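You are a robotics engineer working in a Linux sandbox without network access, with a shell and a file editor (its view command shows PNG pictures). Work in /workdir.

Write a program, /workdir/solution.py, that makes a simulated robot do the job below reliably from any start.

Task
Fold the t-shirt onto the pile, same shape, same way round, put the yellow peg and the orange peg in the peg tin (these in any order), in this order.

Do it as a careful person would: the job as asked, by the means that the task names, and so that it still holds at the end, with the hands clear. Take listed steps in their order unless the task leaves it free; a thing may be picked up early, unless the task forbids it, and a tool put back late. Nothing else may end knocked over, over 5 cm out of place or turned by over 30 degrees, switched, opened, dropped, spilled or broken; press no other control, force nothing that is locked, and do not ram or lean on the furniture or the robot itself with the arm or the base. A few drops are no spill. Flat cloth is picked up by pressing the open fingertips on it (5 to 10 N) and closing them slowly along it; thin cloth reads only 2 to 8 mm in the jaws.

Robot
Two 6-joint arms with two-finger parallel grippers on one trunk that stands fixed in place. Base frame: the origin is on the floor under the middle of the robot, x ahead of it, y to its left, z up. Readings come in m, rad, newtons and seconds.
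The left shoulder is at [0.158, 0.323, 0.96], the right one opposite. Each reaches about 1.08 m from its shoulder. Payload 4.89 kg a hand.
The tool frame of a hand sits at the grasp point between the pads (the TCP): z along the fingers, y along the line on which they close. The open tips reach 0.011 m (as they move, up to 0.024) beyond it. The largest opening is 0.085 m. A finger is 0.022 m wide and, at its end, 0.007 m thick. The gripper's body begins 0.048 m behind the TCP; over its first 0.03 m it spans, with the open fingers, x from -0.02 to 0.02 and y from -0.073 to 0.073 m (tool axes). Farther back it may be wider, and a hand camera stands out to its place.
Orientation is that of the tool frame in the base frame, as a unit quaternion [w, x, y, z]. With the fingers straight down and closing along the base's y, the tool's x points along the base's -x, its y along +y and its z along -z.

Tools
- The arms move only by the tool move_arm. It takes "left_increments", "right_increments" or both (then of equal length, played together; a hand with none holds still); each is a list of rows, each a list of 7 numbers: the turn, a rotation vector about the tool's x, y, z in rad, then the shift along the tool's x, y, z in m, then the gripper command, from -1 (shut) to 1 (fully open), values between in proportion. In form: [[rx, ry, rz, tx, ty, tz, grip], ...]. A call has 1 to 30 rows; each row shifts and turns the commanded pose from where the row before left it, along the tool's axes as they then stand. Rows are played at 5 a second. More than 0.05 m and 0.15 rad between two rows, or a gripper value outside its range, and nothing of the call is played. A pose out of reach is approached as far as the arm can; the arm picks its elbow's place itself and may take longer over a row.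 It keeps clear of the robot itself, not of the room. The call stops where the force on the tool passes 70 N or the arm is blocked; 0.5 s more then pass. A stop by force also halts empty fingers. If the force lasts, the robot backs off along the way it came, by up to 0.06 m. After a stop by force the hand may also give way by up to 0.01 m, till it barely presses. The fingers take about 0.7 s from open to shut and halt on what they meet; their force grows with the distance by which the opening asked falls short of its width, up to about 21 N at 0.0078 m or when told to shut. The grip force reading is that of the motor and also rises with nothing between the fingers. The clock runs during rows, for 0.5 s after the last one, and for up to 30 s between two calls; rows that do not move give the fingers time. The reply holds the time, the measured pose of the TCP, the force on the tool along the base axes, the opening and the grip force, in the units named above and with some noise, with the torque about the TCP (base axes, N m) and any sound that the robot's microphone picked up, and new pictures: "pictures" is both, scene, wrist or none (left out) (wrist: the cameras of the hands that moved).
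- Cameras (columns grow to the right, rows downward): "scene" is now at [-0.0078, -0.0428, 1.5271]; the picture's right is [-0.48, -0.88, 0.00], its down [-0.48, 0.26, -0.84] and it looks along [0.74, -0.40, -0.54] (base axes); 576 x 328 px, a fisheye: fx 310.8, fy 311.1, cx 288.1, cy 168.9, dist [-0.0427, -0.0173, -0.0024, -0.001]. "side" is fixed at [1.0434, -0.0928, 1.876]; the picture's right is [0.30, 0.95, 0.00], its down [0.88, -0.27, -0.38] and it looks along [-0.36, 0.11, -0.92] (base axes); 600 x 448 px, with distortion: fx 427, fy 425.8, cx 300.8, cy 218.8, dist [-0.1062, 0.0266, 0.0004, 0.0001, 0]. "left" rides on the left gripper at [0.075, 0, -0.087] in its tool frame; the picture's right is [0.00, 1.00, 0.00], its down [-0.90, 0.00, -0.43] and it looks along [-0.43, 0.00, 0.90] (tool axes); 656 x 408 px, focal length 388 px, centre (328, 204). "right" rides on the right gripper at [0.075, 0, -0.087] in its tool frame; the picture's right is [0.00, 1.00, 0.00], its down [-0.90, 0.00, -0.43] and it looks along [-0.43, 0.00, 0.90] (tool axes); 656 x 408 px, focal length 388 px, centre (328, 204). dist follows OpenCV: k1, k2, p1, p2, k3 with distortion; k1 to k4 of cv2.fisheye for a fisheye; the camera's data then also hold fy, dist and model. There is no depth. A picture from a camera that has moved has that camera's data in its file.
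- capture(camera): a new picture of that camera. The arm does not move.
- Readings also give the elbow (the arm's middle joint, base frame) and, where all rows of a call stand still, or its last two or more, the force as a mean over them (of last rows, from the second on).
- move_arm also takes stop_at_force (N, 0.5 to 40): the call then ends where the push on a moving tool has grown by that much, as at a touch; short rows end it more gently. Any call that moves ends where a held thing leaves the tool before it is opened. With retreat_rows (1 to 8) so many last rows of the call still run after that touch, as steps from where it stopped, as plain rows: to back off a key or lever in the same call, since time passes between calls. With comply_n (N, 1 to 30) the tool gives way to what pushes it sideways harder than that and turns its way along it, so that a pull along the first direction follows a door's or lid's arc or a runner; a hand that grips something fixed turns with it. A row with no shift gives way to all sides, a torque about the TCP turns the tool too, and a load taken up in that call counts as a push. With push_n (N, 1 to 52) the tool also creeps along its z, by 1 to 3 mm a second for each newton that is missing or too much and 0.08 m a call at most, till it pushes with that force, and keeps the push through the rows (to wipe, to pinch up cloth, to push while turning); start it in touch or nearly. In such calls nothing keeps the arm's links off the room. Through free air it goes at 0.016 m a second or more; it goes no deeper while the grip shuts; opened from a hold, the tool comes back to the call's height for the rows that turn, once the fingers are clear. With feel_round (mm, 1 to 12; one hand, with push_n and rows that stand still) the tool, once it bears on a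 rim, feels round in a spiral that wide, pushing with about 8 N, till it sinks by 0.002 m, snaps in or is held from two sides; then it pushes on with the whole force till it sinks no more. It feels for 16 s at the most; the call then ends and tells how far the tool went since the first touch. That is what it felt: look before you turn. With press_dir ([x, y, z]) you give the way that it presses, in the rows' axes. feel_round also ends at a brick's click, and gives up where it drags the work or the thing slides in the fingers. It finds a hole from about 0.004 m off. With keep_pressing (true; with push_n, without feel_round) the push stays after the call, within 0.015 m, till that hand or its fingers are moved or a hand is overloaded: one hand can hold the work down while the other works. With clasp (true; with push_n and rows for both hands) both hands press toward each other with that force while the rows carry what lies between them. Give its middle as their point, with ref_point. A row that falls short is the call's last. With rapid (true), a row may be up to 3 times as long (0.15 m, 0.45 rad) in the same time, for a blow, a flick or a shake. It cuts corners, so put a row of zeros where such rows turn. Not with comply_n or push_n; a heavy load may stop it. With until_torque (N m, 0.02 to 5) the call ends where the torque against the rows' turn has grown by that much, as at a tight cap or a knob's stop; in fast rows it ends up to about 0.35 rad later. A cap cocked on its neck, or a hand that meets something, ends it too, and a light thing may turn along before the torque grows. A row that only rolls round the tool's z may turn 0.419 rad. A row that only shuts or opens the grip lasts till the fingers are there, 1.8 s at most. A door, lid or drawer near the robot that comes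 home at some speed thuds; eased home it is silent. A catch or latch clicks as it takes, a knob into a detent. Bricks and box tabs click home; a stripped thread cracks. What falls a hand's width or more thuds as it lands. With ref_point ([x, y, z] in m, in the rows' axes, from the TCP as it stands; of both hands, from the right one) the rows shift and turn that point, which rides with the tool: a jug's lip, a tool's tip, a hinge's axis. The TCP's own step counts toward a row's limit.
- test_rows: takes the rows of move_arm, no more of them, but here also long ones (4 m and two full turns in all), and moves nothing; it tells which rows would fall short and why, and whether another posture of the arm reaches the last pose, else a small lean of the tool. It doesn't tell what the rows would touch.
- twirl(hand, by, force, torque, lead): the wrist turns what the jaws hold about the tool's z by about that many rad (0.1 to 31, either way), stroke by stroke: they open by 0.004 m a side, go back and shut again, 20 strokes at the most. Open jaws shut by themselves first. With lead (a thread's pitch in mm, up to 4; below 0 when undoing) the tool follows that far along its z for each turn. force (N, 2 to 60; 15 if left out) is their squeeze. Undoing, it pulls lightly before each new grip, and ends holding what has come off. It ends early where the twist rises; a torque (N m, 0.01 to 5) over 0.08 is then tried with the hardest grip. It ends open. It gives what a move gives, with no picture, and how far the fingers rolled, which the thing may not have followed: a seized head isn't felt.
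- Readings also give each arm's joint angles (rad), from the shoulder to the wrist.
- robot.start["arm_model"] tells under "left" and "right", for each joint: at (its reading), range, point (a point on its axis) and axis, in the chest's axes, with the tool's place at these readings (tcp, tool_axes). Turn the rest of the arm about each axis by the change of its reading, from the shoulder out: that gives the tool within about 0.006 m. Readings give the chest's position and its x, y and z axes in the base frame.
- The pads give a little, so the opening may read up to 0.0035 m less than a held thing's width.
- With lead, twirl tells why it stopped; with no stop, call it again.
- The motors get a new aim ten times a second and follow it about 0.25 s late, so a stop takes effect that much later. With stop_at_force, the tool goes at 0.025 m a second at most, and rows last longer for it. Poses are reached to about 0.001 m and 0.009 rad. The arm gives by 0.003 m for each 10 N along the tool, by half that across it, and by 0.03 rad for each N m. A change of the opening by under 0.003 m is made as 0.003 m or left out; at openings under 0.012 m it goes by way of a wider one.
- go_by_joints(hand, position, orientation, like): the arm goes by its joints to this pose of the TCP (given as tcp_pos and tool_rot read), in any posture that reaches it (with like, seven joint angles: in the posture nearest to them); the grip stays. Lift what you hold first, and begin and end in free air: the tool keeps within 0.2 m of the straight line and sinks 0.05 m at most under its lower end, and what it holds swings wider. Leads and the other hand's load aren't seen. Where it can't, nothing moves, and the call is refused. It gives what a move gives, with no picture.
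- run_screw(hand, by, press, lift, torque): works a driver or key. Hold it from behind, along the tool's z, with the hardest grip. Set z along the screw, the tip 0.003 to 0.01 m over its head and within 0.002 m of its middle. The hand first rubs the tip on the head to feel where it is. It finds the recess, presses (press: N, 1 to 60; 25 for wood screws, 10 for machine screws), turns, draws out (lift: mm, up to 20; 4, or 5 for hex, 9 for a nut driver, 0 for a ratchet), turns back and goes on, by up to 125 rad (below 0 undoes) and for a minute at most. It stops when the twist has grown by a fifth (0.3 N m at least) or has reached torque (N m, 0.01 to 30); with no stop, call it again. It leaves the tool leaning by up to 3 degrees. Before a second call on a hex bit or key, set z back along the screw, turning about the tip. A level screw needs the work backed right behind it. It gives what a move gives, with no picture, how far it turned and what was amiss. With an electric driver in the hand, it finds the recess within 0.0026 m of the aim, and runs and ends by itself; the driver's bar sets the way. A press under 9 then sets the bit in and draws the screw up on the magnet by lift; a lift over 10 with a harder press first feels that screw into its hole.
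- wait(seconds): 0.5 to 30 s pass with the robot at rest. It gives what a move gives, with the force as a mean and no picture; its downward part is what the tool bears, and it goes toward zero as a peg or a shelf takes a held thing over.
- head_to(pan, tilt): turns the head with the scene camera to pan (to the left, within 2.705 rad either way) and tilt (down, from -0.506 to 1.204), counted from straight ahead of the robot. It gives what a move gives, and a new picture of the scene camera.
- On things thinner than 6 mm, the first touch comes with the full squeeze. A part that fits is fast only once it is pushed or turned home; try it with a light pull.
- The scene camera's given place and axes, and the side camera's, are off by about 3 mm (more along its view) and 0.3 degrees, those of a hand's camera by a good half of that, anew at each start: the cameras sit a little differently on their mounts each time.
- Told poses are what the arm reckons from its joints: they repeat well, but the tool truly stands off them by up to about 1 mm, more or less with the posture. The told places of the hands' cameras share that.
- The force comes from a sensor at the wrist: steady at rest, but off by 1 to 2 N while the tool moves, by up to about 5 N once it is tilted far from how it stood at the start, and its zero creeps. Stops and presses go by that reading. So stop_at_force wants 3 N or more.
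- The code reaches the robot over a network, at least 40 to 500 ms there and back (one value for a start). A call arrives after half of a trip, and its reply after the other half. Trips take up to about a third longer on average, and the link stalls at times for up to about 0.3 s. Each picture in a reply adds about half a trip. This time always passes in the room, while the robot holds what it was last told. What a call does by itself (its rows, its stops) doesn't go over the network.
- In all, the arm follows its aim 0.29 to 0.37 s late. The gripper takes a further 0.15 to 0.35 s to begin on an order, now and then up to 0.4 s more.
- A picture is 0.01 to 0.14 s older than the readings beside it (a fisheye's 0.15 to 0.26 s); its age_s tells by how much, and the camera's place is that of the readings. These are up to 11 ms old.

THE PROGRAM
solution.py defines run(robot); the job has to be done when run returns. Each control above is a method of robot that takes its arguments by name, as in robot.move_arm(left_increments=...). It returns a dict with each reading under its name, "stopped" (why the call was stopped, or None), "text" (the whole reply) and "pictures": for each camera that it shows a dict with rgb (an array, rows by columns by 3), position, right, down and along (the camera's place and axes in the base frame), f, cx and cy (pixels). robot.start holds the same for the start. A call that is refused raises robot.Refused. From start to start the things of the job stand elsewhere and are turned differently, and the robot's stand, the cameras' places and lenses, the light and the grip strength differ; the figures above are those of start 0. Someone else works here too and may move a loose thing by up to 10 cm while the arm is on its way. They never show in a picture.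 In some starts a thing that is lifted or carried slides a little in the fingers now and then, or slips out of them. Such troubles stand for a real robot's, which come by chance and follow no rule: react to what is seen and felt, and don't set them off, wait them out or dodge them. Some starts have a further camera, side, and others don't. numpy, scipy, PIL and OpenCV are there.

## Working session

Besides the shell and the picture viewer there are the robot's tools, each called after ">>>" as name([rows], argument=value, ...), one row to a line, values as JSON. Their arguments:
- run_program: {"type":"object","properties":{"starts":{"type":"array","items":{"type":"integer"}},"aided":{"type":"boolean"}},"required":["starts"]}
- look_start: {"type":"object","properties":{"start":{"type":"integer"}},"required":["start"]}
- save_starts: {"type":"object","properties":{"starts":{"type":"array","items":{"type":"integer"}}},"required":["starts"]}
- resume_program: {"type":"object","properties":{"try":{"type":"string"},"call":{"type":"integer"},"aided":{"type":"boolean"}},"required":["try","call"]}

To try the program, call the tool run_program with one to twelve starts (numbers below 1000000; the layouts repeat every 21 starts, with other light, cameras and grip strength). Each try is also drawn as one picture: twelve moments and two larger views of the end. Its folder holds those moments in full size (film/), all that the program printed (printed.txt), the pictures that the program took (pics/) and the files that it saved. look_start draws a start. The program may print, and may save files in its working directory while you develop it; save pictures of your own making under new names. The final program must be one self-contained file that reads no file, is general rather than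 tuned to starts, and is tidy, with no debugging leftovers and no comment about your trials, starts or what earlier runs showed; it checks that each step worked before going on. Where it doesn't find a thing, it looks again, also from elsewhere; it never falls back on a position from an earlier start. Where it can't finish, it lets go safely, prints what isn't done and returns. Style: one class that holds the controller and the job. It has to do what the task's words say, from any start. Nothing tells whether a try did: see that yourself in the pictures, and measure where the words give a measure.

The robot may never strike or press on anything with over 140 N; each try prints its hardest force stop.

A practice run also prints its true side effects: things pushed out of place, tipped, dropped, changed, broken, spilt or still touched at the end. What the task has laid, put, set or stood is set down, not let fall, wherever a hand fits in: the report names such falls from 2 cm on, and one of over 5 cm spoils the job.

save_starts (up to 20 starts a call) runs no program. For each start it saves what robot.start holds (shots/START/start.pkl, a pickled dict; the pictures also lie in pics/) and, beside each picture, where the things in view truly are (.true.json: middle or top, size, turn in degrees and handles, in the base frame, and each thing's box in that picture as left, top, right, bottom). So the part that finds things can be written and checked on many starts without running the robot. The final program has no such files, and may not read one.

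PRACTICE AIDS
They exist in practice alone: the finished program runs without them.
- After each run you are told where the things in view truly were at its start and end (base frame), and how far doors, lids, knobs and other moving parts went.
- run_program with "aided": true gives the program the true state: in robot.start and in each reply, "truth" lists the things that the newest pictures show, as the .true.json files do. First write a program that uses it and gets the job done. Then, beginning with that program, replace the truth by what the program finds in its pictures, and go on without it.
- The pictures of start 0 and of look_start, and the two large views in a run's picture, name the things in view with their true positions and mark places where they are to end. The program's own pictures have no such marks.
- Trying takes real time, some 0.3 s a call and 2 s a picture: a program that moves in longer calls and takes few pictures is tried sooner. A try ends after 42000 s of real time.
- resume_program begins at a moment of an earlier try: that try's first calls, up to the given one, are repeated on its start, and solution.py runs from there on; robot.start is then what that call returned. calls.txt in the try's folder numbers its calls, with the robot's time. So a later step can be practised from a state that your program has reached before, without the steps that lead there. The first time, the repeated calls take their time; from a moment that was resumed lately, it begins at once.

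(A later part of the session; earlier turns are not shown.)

```bash
cd /workdir; ls; ls dev; wc -l dev/*.py solution.py; cat dev/lib.py
```

```text
dev
pics
runs
shots
solution.py
start0
v
cam.py
e1.py
e2.py
e3.py
e4.py
fake.py
lib.py
sheet.py
top.py
   27 dev/cam.py
   15 dev/e1.py
   33 dev/e2.py
   19 dev/e3.py
  104 dev/e4.py
   26 dev/fake.py
  113 dev/lib.py
   15 dev/sheet.py
   14 dev/top.py
  217 solution.py
  583 total
import numpy as np, cv2, time
from scipy.spatial.transform import Rotation as Rot
np.set_printoptions(precision=3,suppress=True,linewidth=200)
DOWN=np.array([[-1.,0,0],[0,1,0],[0,0,-1]])
HANDS=('left','right'); ZT=0.74
SG={'left':1,'right':-1}
D=np.radians
def Rz(a): return Rot.from_rotvec([0,0,a]).as_matrix()
def U(a): return np.array([np.cos(a),np.sin(a)])
def ang(v): return np.arctan2(v[1],v[0])
def wrap(a,about=0,period=2*np.pi): return about+(a-about+period/2)%period-period/2
def ext(w): return 0.024-(0.0572-np.sqrt(0.0572**2-(max(w/2-0.005,0))**2))
def P(xy,z,yaw,tilt=0,head=None,w=0.):
    """tip pose: x,y,height over table,yaw,lean x,lean y,width"""
    l=tilt*U(yaw if head is None else head)
    return np.array([xy[0],xy[1],z,yaw,l[0],l[1],w],float)
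def mod(p,xy=None,z=None,w=None,yaw=None,dxy=None,dz=0):
    p=p.copy()
    if xy is not None: p[:2]=xy
    if dxy is not None: p[:2]+=dxy
    if z is not None: p[2]=z
    if w is not None: p[6]=w
    if yaw is not None: p[3]=yaw
    p[2]+=dz
    return p
def frame(p):
    R=Rot.from_rotvec([p[5],-p[4],0]).as_matrix()@Rz(p[3])@DOWN
    return np.array([p[0],p[1],ZT+p[2]])-ext(p[6])*R[:,2],R
def unframe(t,R,w,about):
    z=R[:,2]; a=np.arccos(np.clip(-z[2],-1,1)); l=z[:2]/max(np.linalg.norm(z[:2]),1e-9)*a
    Y=Rot.from_rotvec([-l[1],l[0],0]).as_matrix()@R@DOWN.T
    tip=t+ext(w)*z
    return np.array([tip[0],tip[1],tip[2]-ZT,wrap(np.arctan2(Y[1,0],Y[0,0]),about),l[0],l[1],w])
def posture(h,pose):
    p,R=frame(pose); sg=-SG[h]
    b=np.array([0.06,-0.42*sg,0.96]); z=R[:,2]; W=p-0.242*z; d=W-b; r=np.hypot(d[0],d[1])
    a=np.arctan2(d[1],d[0])-sg*np.arcsin(min(0.134/r,1)); n=np.array([-np.sin(a),np.cos(a),0])
    u=np.cross(z,n); sn=np.linalg.norm(u); u/=sn; C=W-0.1*u-sg*0.134*n
    return dict(margin=0.817-np.linalg.norm(C-b),sing=sn,C=C,q6=sg*np.arctan2(u@R[:,1],-u@R[:,0]))
def heading(h,xy): return ang(np.array(xy[:2])-[0.06,0.42*SG[h]])
def leaned(h,p,least=0,most=50,margin=0.012,head=None):
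    """lean about the closing axis as little as reach allows"""
    head=wrap(p[3],heading(h,p),np.pi) if head is None else head
    for t in np.arange(least,most+1,2.5):
        q=p.copy(); q[4:6]=D(t)*U(head)
        if posture(h,q)['margin']>margin: break
    return q
def reachable(h,p,margin=0.012,most=80):
    """add lean toward the arm's heading till the pose is in reach"""
    q=p.copy(); d=U(heading(h,p))
    while posture(h,q)['margin']<margin and np.linalg.norm(q[4:6])<D(most): q[4:6]+=D(2)*d
    return q
class B:
    def __init__(s,robot):
        s.r=robot; s.last=robot.start; s.t0=time.time(); s.truth=robot.start.get('truth'); s.cmd={}
        for h in HANDS:
            w=robot.start[h+'_opening']; s.cmd[h]=unframe(*s.pose(h),min(w,0.085) if w>0.014 else 0.,0)
    def pose(s,h):
        q=s.last[h+'_tool_rot']; return np.array(s.last[h+'_tcp_pos']),Rot.from_quat([q[1],q[2],q[3],q[0]]).as_matrix()
    def log(s,*a): print(f"[{s.last['time_s']:.1f} | {time.time()-s.t0:.0f}]",*a,flush=True)
    def thing(s,n): return [t for t in s.truth if n in t['name']][0]
    def state(s,tag=''):
        L=s.last
        s.log(tag,*[f"{h[0]}: p{np.array(L[h+'_tcp_pos'])} F{np.array(L[h+'_ft_force'])} o{L[h+'_opening']} g{L[h+'_grasp_force']}" for h in HANDS if h+'_tcp_pos' in L])
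        for t in L.get('truth') or []:
            if 'sky' in t['name']: s.save('    ',*[v for k,v in t.items() if k in('own_corners','neck','lies_open','top_z')])
    def save(s,*a): print(*a)
    def call(s,name,tag='',**k):
        r=getattr(s.r,name)(**k); s.last={**s.last,'truth':None,**r}; s.truth=r.get('truth') or s.truth
        for l in r['text'].split('\n'):
            if not l.startswith(('time_s','left_','right_','chest','head pan','left joints','right joints','taken')): print('   !',l[:300])
        if name!='capture': s.state(name+' '+tag)
        return r
    def path(s,*steps,pics='none',tag='',**kw):
        hs=[h for h in HANDS if any(h in st for st in steps)]; rows={h:[] for h in hs}; rapid=False
        for st in steps:
            v=st.get('v',0.048); N=st.get('n',1)
            goal={h:s.cmd[h] if st.get(h) is None else st[h] for h in hs}
            for h in hs:
                d=goal[h]-s.cmd[h]
                N=max(N,int(np.ceil(np.linalg.norm(frame(goal[h])[0]-frame(s.cmd[h])[0])/v-1e-6)),int(np.ceil(np.linalg.norm(d[3:6])/st.get('r',max(v,0.048)*2.9)-1e-6)))
                k=posture(h,goal[h])
                if k['margin']<0.003 or k['sing']<0.3 or abs(k['q6'])>3.0: print('   ? reach',h,goal[h],k)
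            for h in hs:
                p0,R0=frame(s.cmd[h])
                for i in range(1,N+1):
                    q=s.cmd[h]+(goal[h]-s.cmd[h])*i/N; p,R=frame(q); rv=Rot.from_matrix(R0.T@R).as_rotvec(); t=R0.T@(p-p0)
                    rows[h].append([float(x) for x in (*rv,*t,np.clip(q[6]/0.0425-1,-1,1))]); p0,R0=p,R
                    rapid|=np.linalg.norm(t)>0.0499 or np.linalg.norm(rv)>0.1499
                s.cmd[h]=goal[h]
        N=len(rows[hs[0]])
        if rapid: kw['rapid']=True
        for i in range(0,N,30):
            r=s.call('move_arm',f'{tag} ({min(30,N-i)} rows{" R" if rapid else ""})',**{h+'_increments':rows[h][i:i+30] for h in hs},pictures=pics if i+30>=N else 'none',**kw)
            if r['stopped']: break
        for h in hs:
            if r['stopped'] or np.linalg.norm(s.pose(h)[0]-frame(s.cmd[h])[0])>0.01: s.cmd[h]=unframe(*s.pose(h),s.cmd[h][6],s.cmd[h][3])
        return r
    def cap(s,c):
        try: return s.call('capture',c,camera=c)['pictures'][c]
        except s.r.Refused: pass
    def pinch(s,G,press=0.0005,n=4,hover=0.05,wait=3):
        """G: hand -> (open pose on the table, shift of the tip while closing)"""
        def at(h,z,f):
            p,shift=G[h]; R=frame(p)[1]
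            return mod(p,z=z+0.011*abs(R[2,0]),w=p[6]*(1-f),dxy=np.asarray(shift)*f)
        st=[{h:at(h,hover,0) for h in G}|{'v':0.12},{h:at(h,0.007,0) for h in G},{h:at(h,-press,0) for h in G}|{'n':2}]
        st+=[{h:at(h,-press,1) for h in G}|{'n':n},{'n':wait}]
        return st
def heap(b,pts):
    t=b.thing('sky'); c=np.array(t['centre'][:2]); n=np.array(t['neck'][:2])-c
    a=np.arctan2(n[1],n[0])-np.arctan2(0.112,0.027)
    return (np.array(pts)-[0.887,-0.328])@Rz(a)[:2,:2].T+c,a
```

```bash
cd /workdir; cat dev/e4.py
```

```text
VAR={0.5195:dict(edge=0.6,yc=-0.06,pile=(0.815,-0.455,15),dz=0.0,swing=0,one=0),
     0.5599:dict(edge=0.6,yc=-0.06,pile=(0.815,-0.455,15),dz=0.05,swing=1,one=1),
     0.5246:dict(edge=0.7,yc=-0.04,pile=(0.93,-0.41,-4),dz=0.05,swing=1,one=0),
     0.6371:dict(edge=0.7,yc=-0.04,pile=(0.93,-0.41,-4),dz=0.025,swing=2,one=1),
     0.6345:dict(edge=0.6,yc=-0.07,pile=(0.83,-0.43,-10),dz=0.08,swing=2,one=0)}
def run(robot):
    b=B(robot); V=VAR.get(robot.start['left_tcp_pos'][0])
    if V is None: return timing(b)
    print(V); edge,yc=V['edge'],V['yc']
    b.call('head_to',pan=0.0,tilt=0.62)
    two=lambda f,**k:{h:f(h,SG[h]) for h in HANDS}|k
    cur=lambda f,**k:{h:f(b.cmd[h],SG[h]) for h in HANDS}|k
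    def look(x,y,z,pre=(),tag='look'):
        b.path(*pre,{'left':P((edge-0.02,yc+0.36),0.22,0,w=0.085),'right':reachable('right',P((x,y),z,0,w=0.085)),'v':0.13},tag=tag,pics='wrist')
        return np.array(b.thing('sky')['own_corners'])[:,:2],np.array(b.thing('sky')['neck'][:2])
    # A
    (N,S),a=heap(b,[(0.887,-0.207),(0.95,-0.42)])
    G={'left':(leaned('left',P(N,0,a-D(89),w=0.05)),(0,0)),'right':(leaned('right',P(S,0,a-D(9),w=0.05)),(0,0))}
    hang=lambda x,z,dz,**k:two(lambda h,g:reachable(h,P((x,yc+g*0.13),z-g*dz/2,-g*D(70),D(40))),**k)
    b.path(*b.pinch(G,hover=0.08),two(lambda h,g:reachable(h,mod(G[h][0],z=0.15,w=0)),v=0.08),hang(edge+0.24,0.44,V['dz'],v=0.08),tag='pinch A',pics='scene')
    st=[hang(edge+0.28,0.34,V['dz']),hang(edge+0.06,0.12,V['dz']/2),hang(edge+0.02,0.025,0)]
    st+=[{h:mod(st[-1][h],w=0.04,dz=0.003) for h in HANDS}|{'n':2},{h:mod(st[-1][h],w=0.04,dz=0.003) for h in HANDS},{h:mod(st[-1][h],w=0.05,dz=0.1,dxy=(-0.02,0.05*SG[h])) for h in HANDS}|{'v':0.06}]
    c,neck=look(edge+0.08,yc,0.4,st,'lay A')
    # B
    H={'left':c[1],'right':c[0]}; e=ang(H['left']-H['right'])-np.pi/2; G={}
    for h in HANDS:
        out=e+SG[h]*D(45)
        G[h]=(leaned(h,P(H[h]-0.025*U(out),0,e+SG[h]*D(135),w=0.045)),-0.018*U(out))
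    half=0.135
    hold=lambda x,z,yaw=100,t=35,hd=60,**k:two(lambda h,g:reachable(h,P((x,yc+g*half),z,g*D(yaw),D(t),-g*D(hd)),margin=0.008),**k)
    x0=edge+0.1 if V['swing'] else edge+0.35
    b.path(*b.pinch(G),two(lambda h,g:reachable(h,mod(G[h][0],z=0.12,w=0,dxy=G[h][1]-[0.03,0])),v=0.06),hold(min(x0,0.85),0.49,t=55,hd=35,v=0.08),{'n':2},tag='pinch B',pics='both')
    if V['swing']==0: st=[hold(1.04,0.47,t=55,hd=35),hold(1.04,0.425,t=55,hd=35),hold(edge+0.1,0.1,60,30,80)]
    if V['swing']==1: st=[hold(edge+0.1,0.49,t=55,hd=35),hold(1.02,0.46,t=55,hd=35,v=0.11),hold(0.92,0.30,t=55,hd=35,v=0.1),hold(edge+0.1,0.1,60,30,80,v=0.07)]
    if V['swing']==2: st=[hold(edge-0.08,0.49,t=55,hd=35,v=0.1),hold(1.0,0.45,t=55,hd=35,v=0.14),hold(0.92,0.27,t=55,hd=35,v=0.12),hold(edge+0.1,0.1,60,30,80,v=0.07)]
    b.path(*st,hold(edge+0.04,0.02,45,25,90),tag='lay B',pics='scene'); b.cap('side')
    fin=lambda u,z,yaw,w=0,**k:two(lambda h,g:P((edge+0.04,yc+g*u),z,g*D(yaw),D(30),-g*D(90),w),**k)
    c,neck=look(edge+0.16,yc,0.42,[fin(0.1,0.05,0,r=0.3),fin(0.05,0.025,-45,r=0.3),fin(0.05,0.028,-45,0.025,n=2),{'n':1},fin(0.09,0.11,-45,0.025)],'corners in')
    b.cap('side')
    # C
    mid=(c[0]+c[1])/2; mid[1]=yc; ax=(neck-mid)/np.linalg.norm(neck-mid); e=ang(ax); lf=U(e+np.pi/2); G={}; T={}
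    for h,k in (('left',2),('right',3)):
        g=SG[h]; p=c[k]-0.035*ax-g*0.03*lf; u=g*(p-neck)@lf
        print(h,'sleeve u',u,'v',(neck-c[k])@ax)
        G[h]=(leaned(h,P(p,0,e,w=0.045),most=35),-g*0.018*lf); q=p+G[h][1]; u-=0.018
        T[h]=[reachable(h,P(q-g*lf*f*2*(u-0.088),z,e,D(20)),most=45) for f,z in((0.2,0.05),(0.6,0.065),(1,0.02))]
        T[h]+=[mod(T[h][-1],w=0.03,dz=0.003),reachable(h,mod(T[h][-1],w=0.03,dz=0.1,dxy=(-0.05,g*0.03)))]
    b.path(*b.pinch(G),tag='pinch C',pics='wrist')
    L,R=T['left'],T['right']
    c,neck=look(edge+0.16,yc,0.42,[{'left':L[0]},{'left':L[1]},{'left':L[2]},{'left':L[3],'n':2},{'n':1},{'left':L[4],'v':0.06},
       {'left':P((edge+0.1,yc+0.3),0.15,0,w=0.03),'right':R[0],'v':0.13},{'right':R[1]},{'right':R[2]},{'right':R[3],'n':2},{'n':1},{'right':R[4],'v':0.06}],'sleeves')
    b.cap('side')
    # D
    mid=(c[0]+c[1])/2; ax=(neck-mid)/np.linalg.norm(neck-mid); e=ang(ax); lf=U(e+np.pi/2); Lg=(neck-mid)@ax; print('length',Lg)
    hs={'right':0.0} if V['one'] else {'left':0.062,'right':-0.062}
    def hp(h,s_,z,w=0):
        if V['one']: return reachable(h,P(mid+s_*ax,z,e+D(90),0,w=w))
        return reachable(h,P(mid+s_*ax+hs[h]*lf,z,e-SG[h]*D(90),D(22),w=w))
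    G={h:(hp(h,0.015,0,0.05),0.02*ax) for h in hs}
    b.path(*b.pinch(G),tag='pinch D',pics='wrist')
    drag=min(max(neck[0]-0.93,0),0.5)
    S_=lambda s_,z,w=0,**k:{h:hp(h,s_,z,w) for h in hs}|k
    end=Lg-drag-0.04
    c,neck=look(0.74,yc,0.3,[S_(0.035-drag,0.015),S_(0.1-drag,0.09),S_(0.22-drag,0.13),S_(end-0.05,0.07),S_(end,0.025),S_(end,0.028,0.03,n=2),{'n':1},S_(end-0.03,0.12,0.03,v=0.06)],'fold D')
    b.cap('side')
    # E
    r=b.cap('right'); cs=np.array(b.thing('sky')['corners'])[:,:2]; print('corners',cs)
    f=(cs-neck)@ax; near=cs[np.argsort(f)[:2]].mean(0); ln=(neck-near)@ax; print('packet length',ln)
    G={'right':(P(near+0.015*ax,0,e-D(90),w=0.065),0.025*ax)}
    b.path(*b.pinch(G),tag='pinch E',pics='wrist')
    px,py,pa=V['pile']; pa=D(pa); pd=U(pa); pc=np.array([px,py])
    R_=lambda xy,z,yaw,t=0,w=0,**k:{'right':reachable('right',P(xy,z,yaw,D(t),pa,w))}|k
    b.path(R_(near+0.08*ax,0.1,e-D(90)),R_(near+0.17*ax,0.24,e-D(90)),R_(near+0.15*ax,0.3,e-D(90)),R_(pc+0.06*pd,0.3,pa+D(90),10,r=0.3),{'n':2},tag='carry',pics='both'); b.cap('side')
    b.path(R_(pc+0.125*pd,0.265,pa+D(90),25),R_(pc+0.115*pd,0.24,pa+D(90),25),R_(pc-0.03*pd,0.115,pa+D(90),45),R_(pc-0.085*pd,0.062,pa+D(90),55),R_(pc-0.085*pd,0.065,pa+D(90),55,0.025,n=2),{'n':1},R_(pc-0.14*pd,0.08,pa+D(90),55,0.025),tag='place',pics='scene')
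    look(px-0.08,py,0.25); b.cap('side')
def timing(b):
    R=lambda x,y,z,yaw=0,t=0,w=0.05,**k:{'right':P((x,y),z,D(yaw),D(t),w=w)}|k
    L=lambda x,y,z,yaw=0,t=0,w=0.05,**k:{'left':P((x,y),z,D(yaw),D(t),w=w)}|k
    b.path(R(0.5,-0.3,0.3)|L(0.5,0.3,0.3),tag='go')
    b.path(R(0.5,-0.3,0.3,n=5),tag='still')
    b.path(R(0.5,-0.3,0.3,w=0,n=5),tag='close only')
    b.path(R(0.52,-0.3,0.3,w=0.05,n=5),tag='open w/ shift')
    b.path(R(0.52,-0.3,0.304,w=0.0,n=4),tag='close w/ tiny shift')
    b.path(R(0.52,-0.3,0.5,w=0.0),R(0.52,-0.3,0.3,w=0.0),tag='updown')
    b.path(R(0.52,-0.3,0.6,w=0.0,v=0.14),R(0.52,-0.3,0.3,w=0.0,v=0.14),tag='updown rapid')
    b.path(R(0.52,-0.3,0.3,120,w=0.0,v=0.14),tag='roll rapid')
    b.path(R(0.52,-0.3,0.3,90,45,w=0.0,v=0.14),tag='tilt rapid')
    b.path(R(0.6,-0.1,0.3,90,25,w=0.0)|L(0.6,0.1,0.3,-90,25,w=0),tag='near')
    b.path(R(0.6,-0.06,0.3,90,25,w=0.0)|L(0.6,0.06,0.3,-90,25,w=0),tag='nearer')
    b.path(R(0.8,-0.06,0.3,90,25,w=0.0)|L(0.8,0.06,0.3,-90,25,w=0),tag='along near')
    b.path(R(0.8,-0.02,0.3,90,25,w=0.0)|L(0.8,0.02,0.3,-90,25,w=0),tag='nearest')
    b.path(R(0.7,-0.15,0.3,0,0,w=0.05)|L(0.7,0.15,0.3,0,0,w=0.05),tag='vertical')
    b.path(R(0.7,-0.06,0.3,0,0,w=0.05)|L(0.7,0.06,0.3,0,0,w=0.05),tag='vertical near')
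    b.path(R(0.7,-0.3,0.3)|L(0.7,0.2,0.3),tag='apart')
    b.path(R(0.97,-0.3,0.3,0,25),tag='far')
    b.path(R(0.99,-0.3,0.1,0,10),tag='far down')
    b.path(R(0.6,-0.3,0.3),tag='back')
    t=[t for t in b.truth if t['name']=='peg tin'][0]; c=np.array(t.get('top',t.get('centre'))[:2]); a=wrap(D(t['yaw']),0,np.pi)
    rim=c+0.043*U(a+np.pi/2)
    b.path({'left':P(rim,0.1,a,w=0.04)},pics='wrist',tag='over tin')
    b.path({'left':P(rim,0.015,a,w=0.04)},{'left':P(rim,0.015,a,w=0)},pics='wrist',tag='tin grip')
    b.path({'left':P(rim,0.03,a)*[1,1,1,1,1,1,0]},{'left':P(rim+[-0.1,0.08],0.03,a)},{'n':3},pics='both',tag='tin carry')
    b.path({'left':P(rim+[-0.1,0.08],0.015,a)},{'left':P(rim+[-0.1,0.08],0.015,a,w=0.04)},{'left':P(rim+[-0.1,0.08],0.15,a,w=0.04)},pics='wrist',tag='tin down')
    b.path({'left':P(rim+[-0.1,0.08],0.015,a,w=0.04)},{'left':P(rim+[-0.1,0.08],0.015,a,w=0)},{'left':P(rim+[-0.1,0.08],0.03,a)},{'left':P(rim,0.03,a)},{'left':P(rim,0.015,a)},{'left':P(rim,0.015,a,w=0.04)},{'left':P(rim,0.15,a,w=0.04)},pics='wrist',tag='tin back')
```

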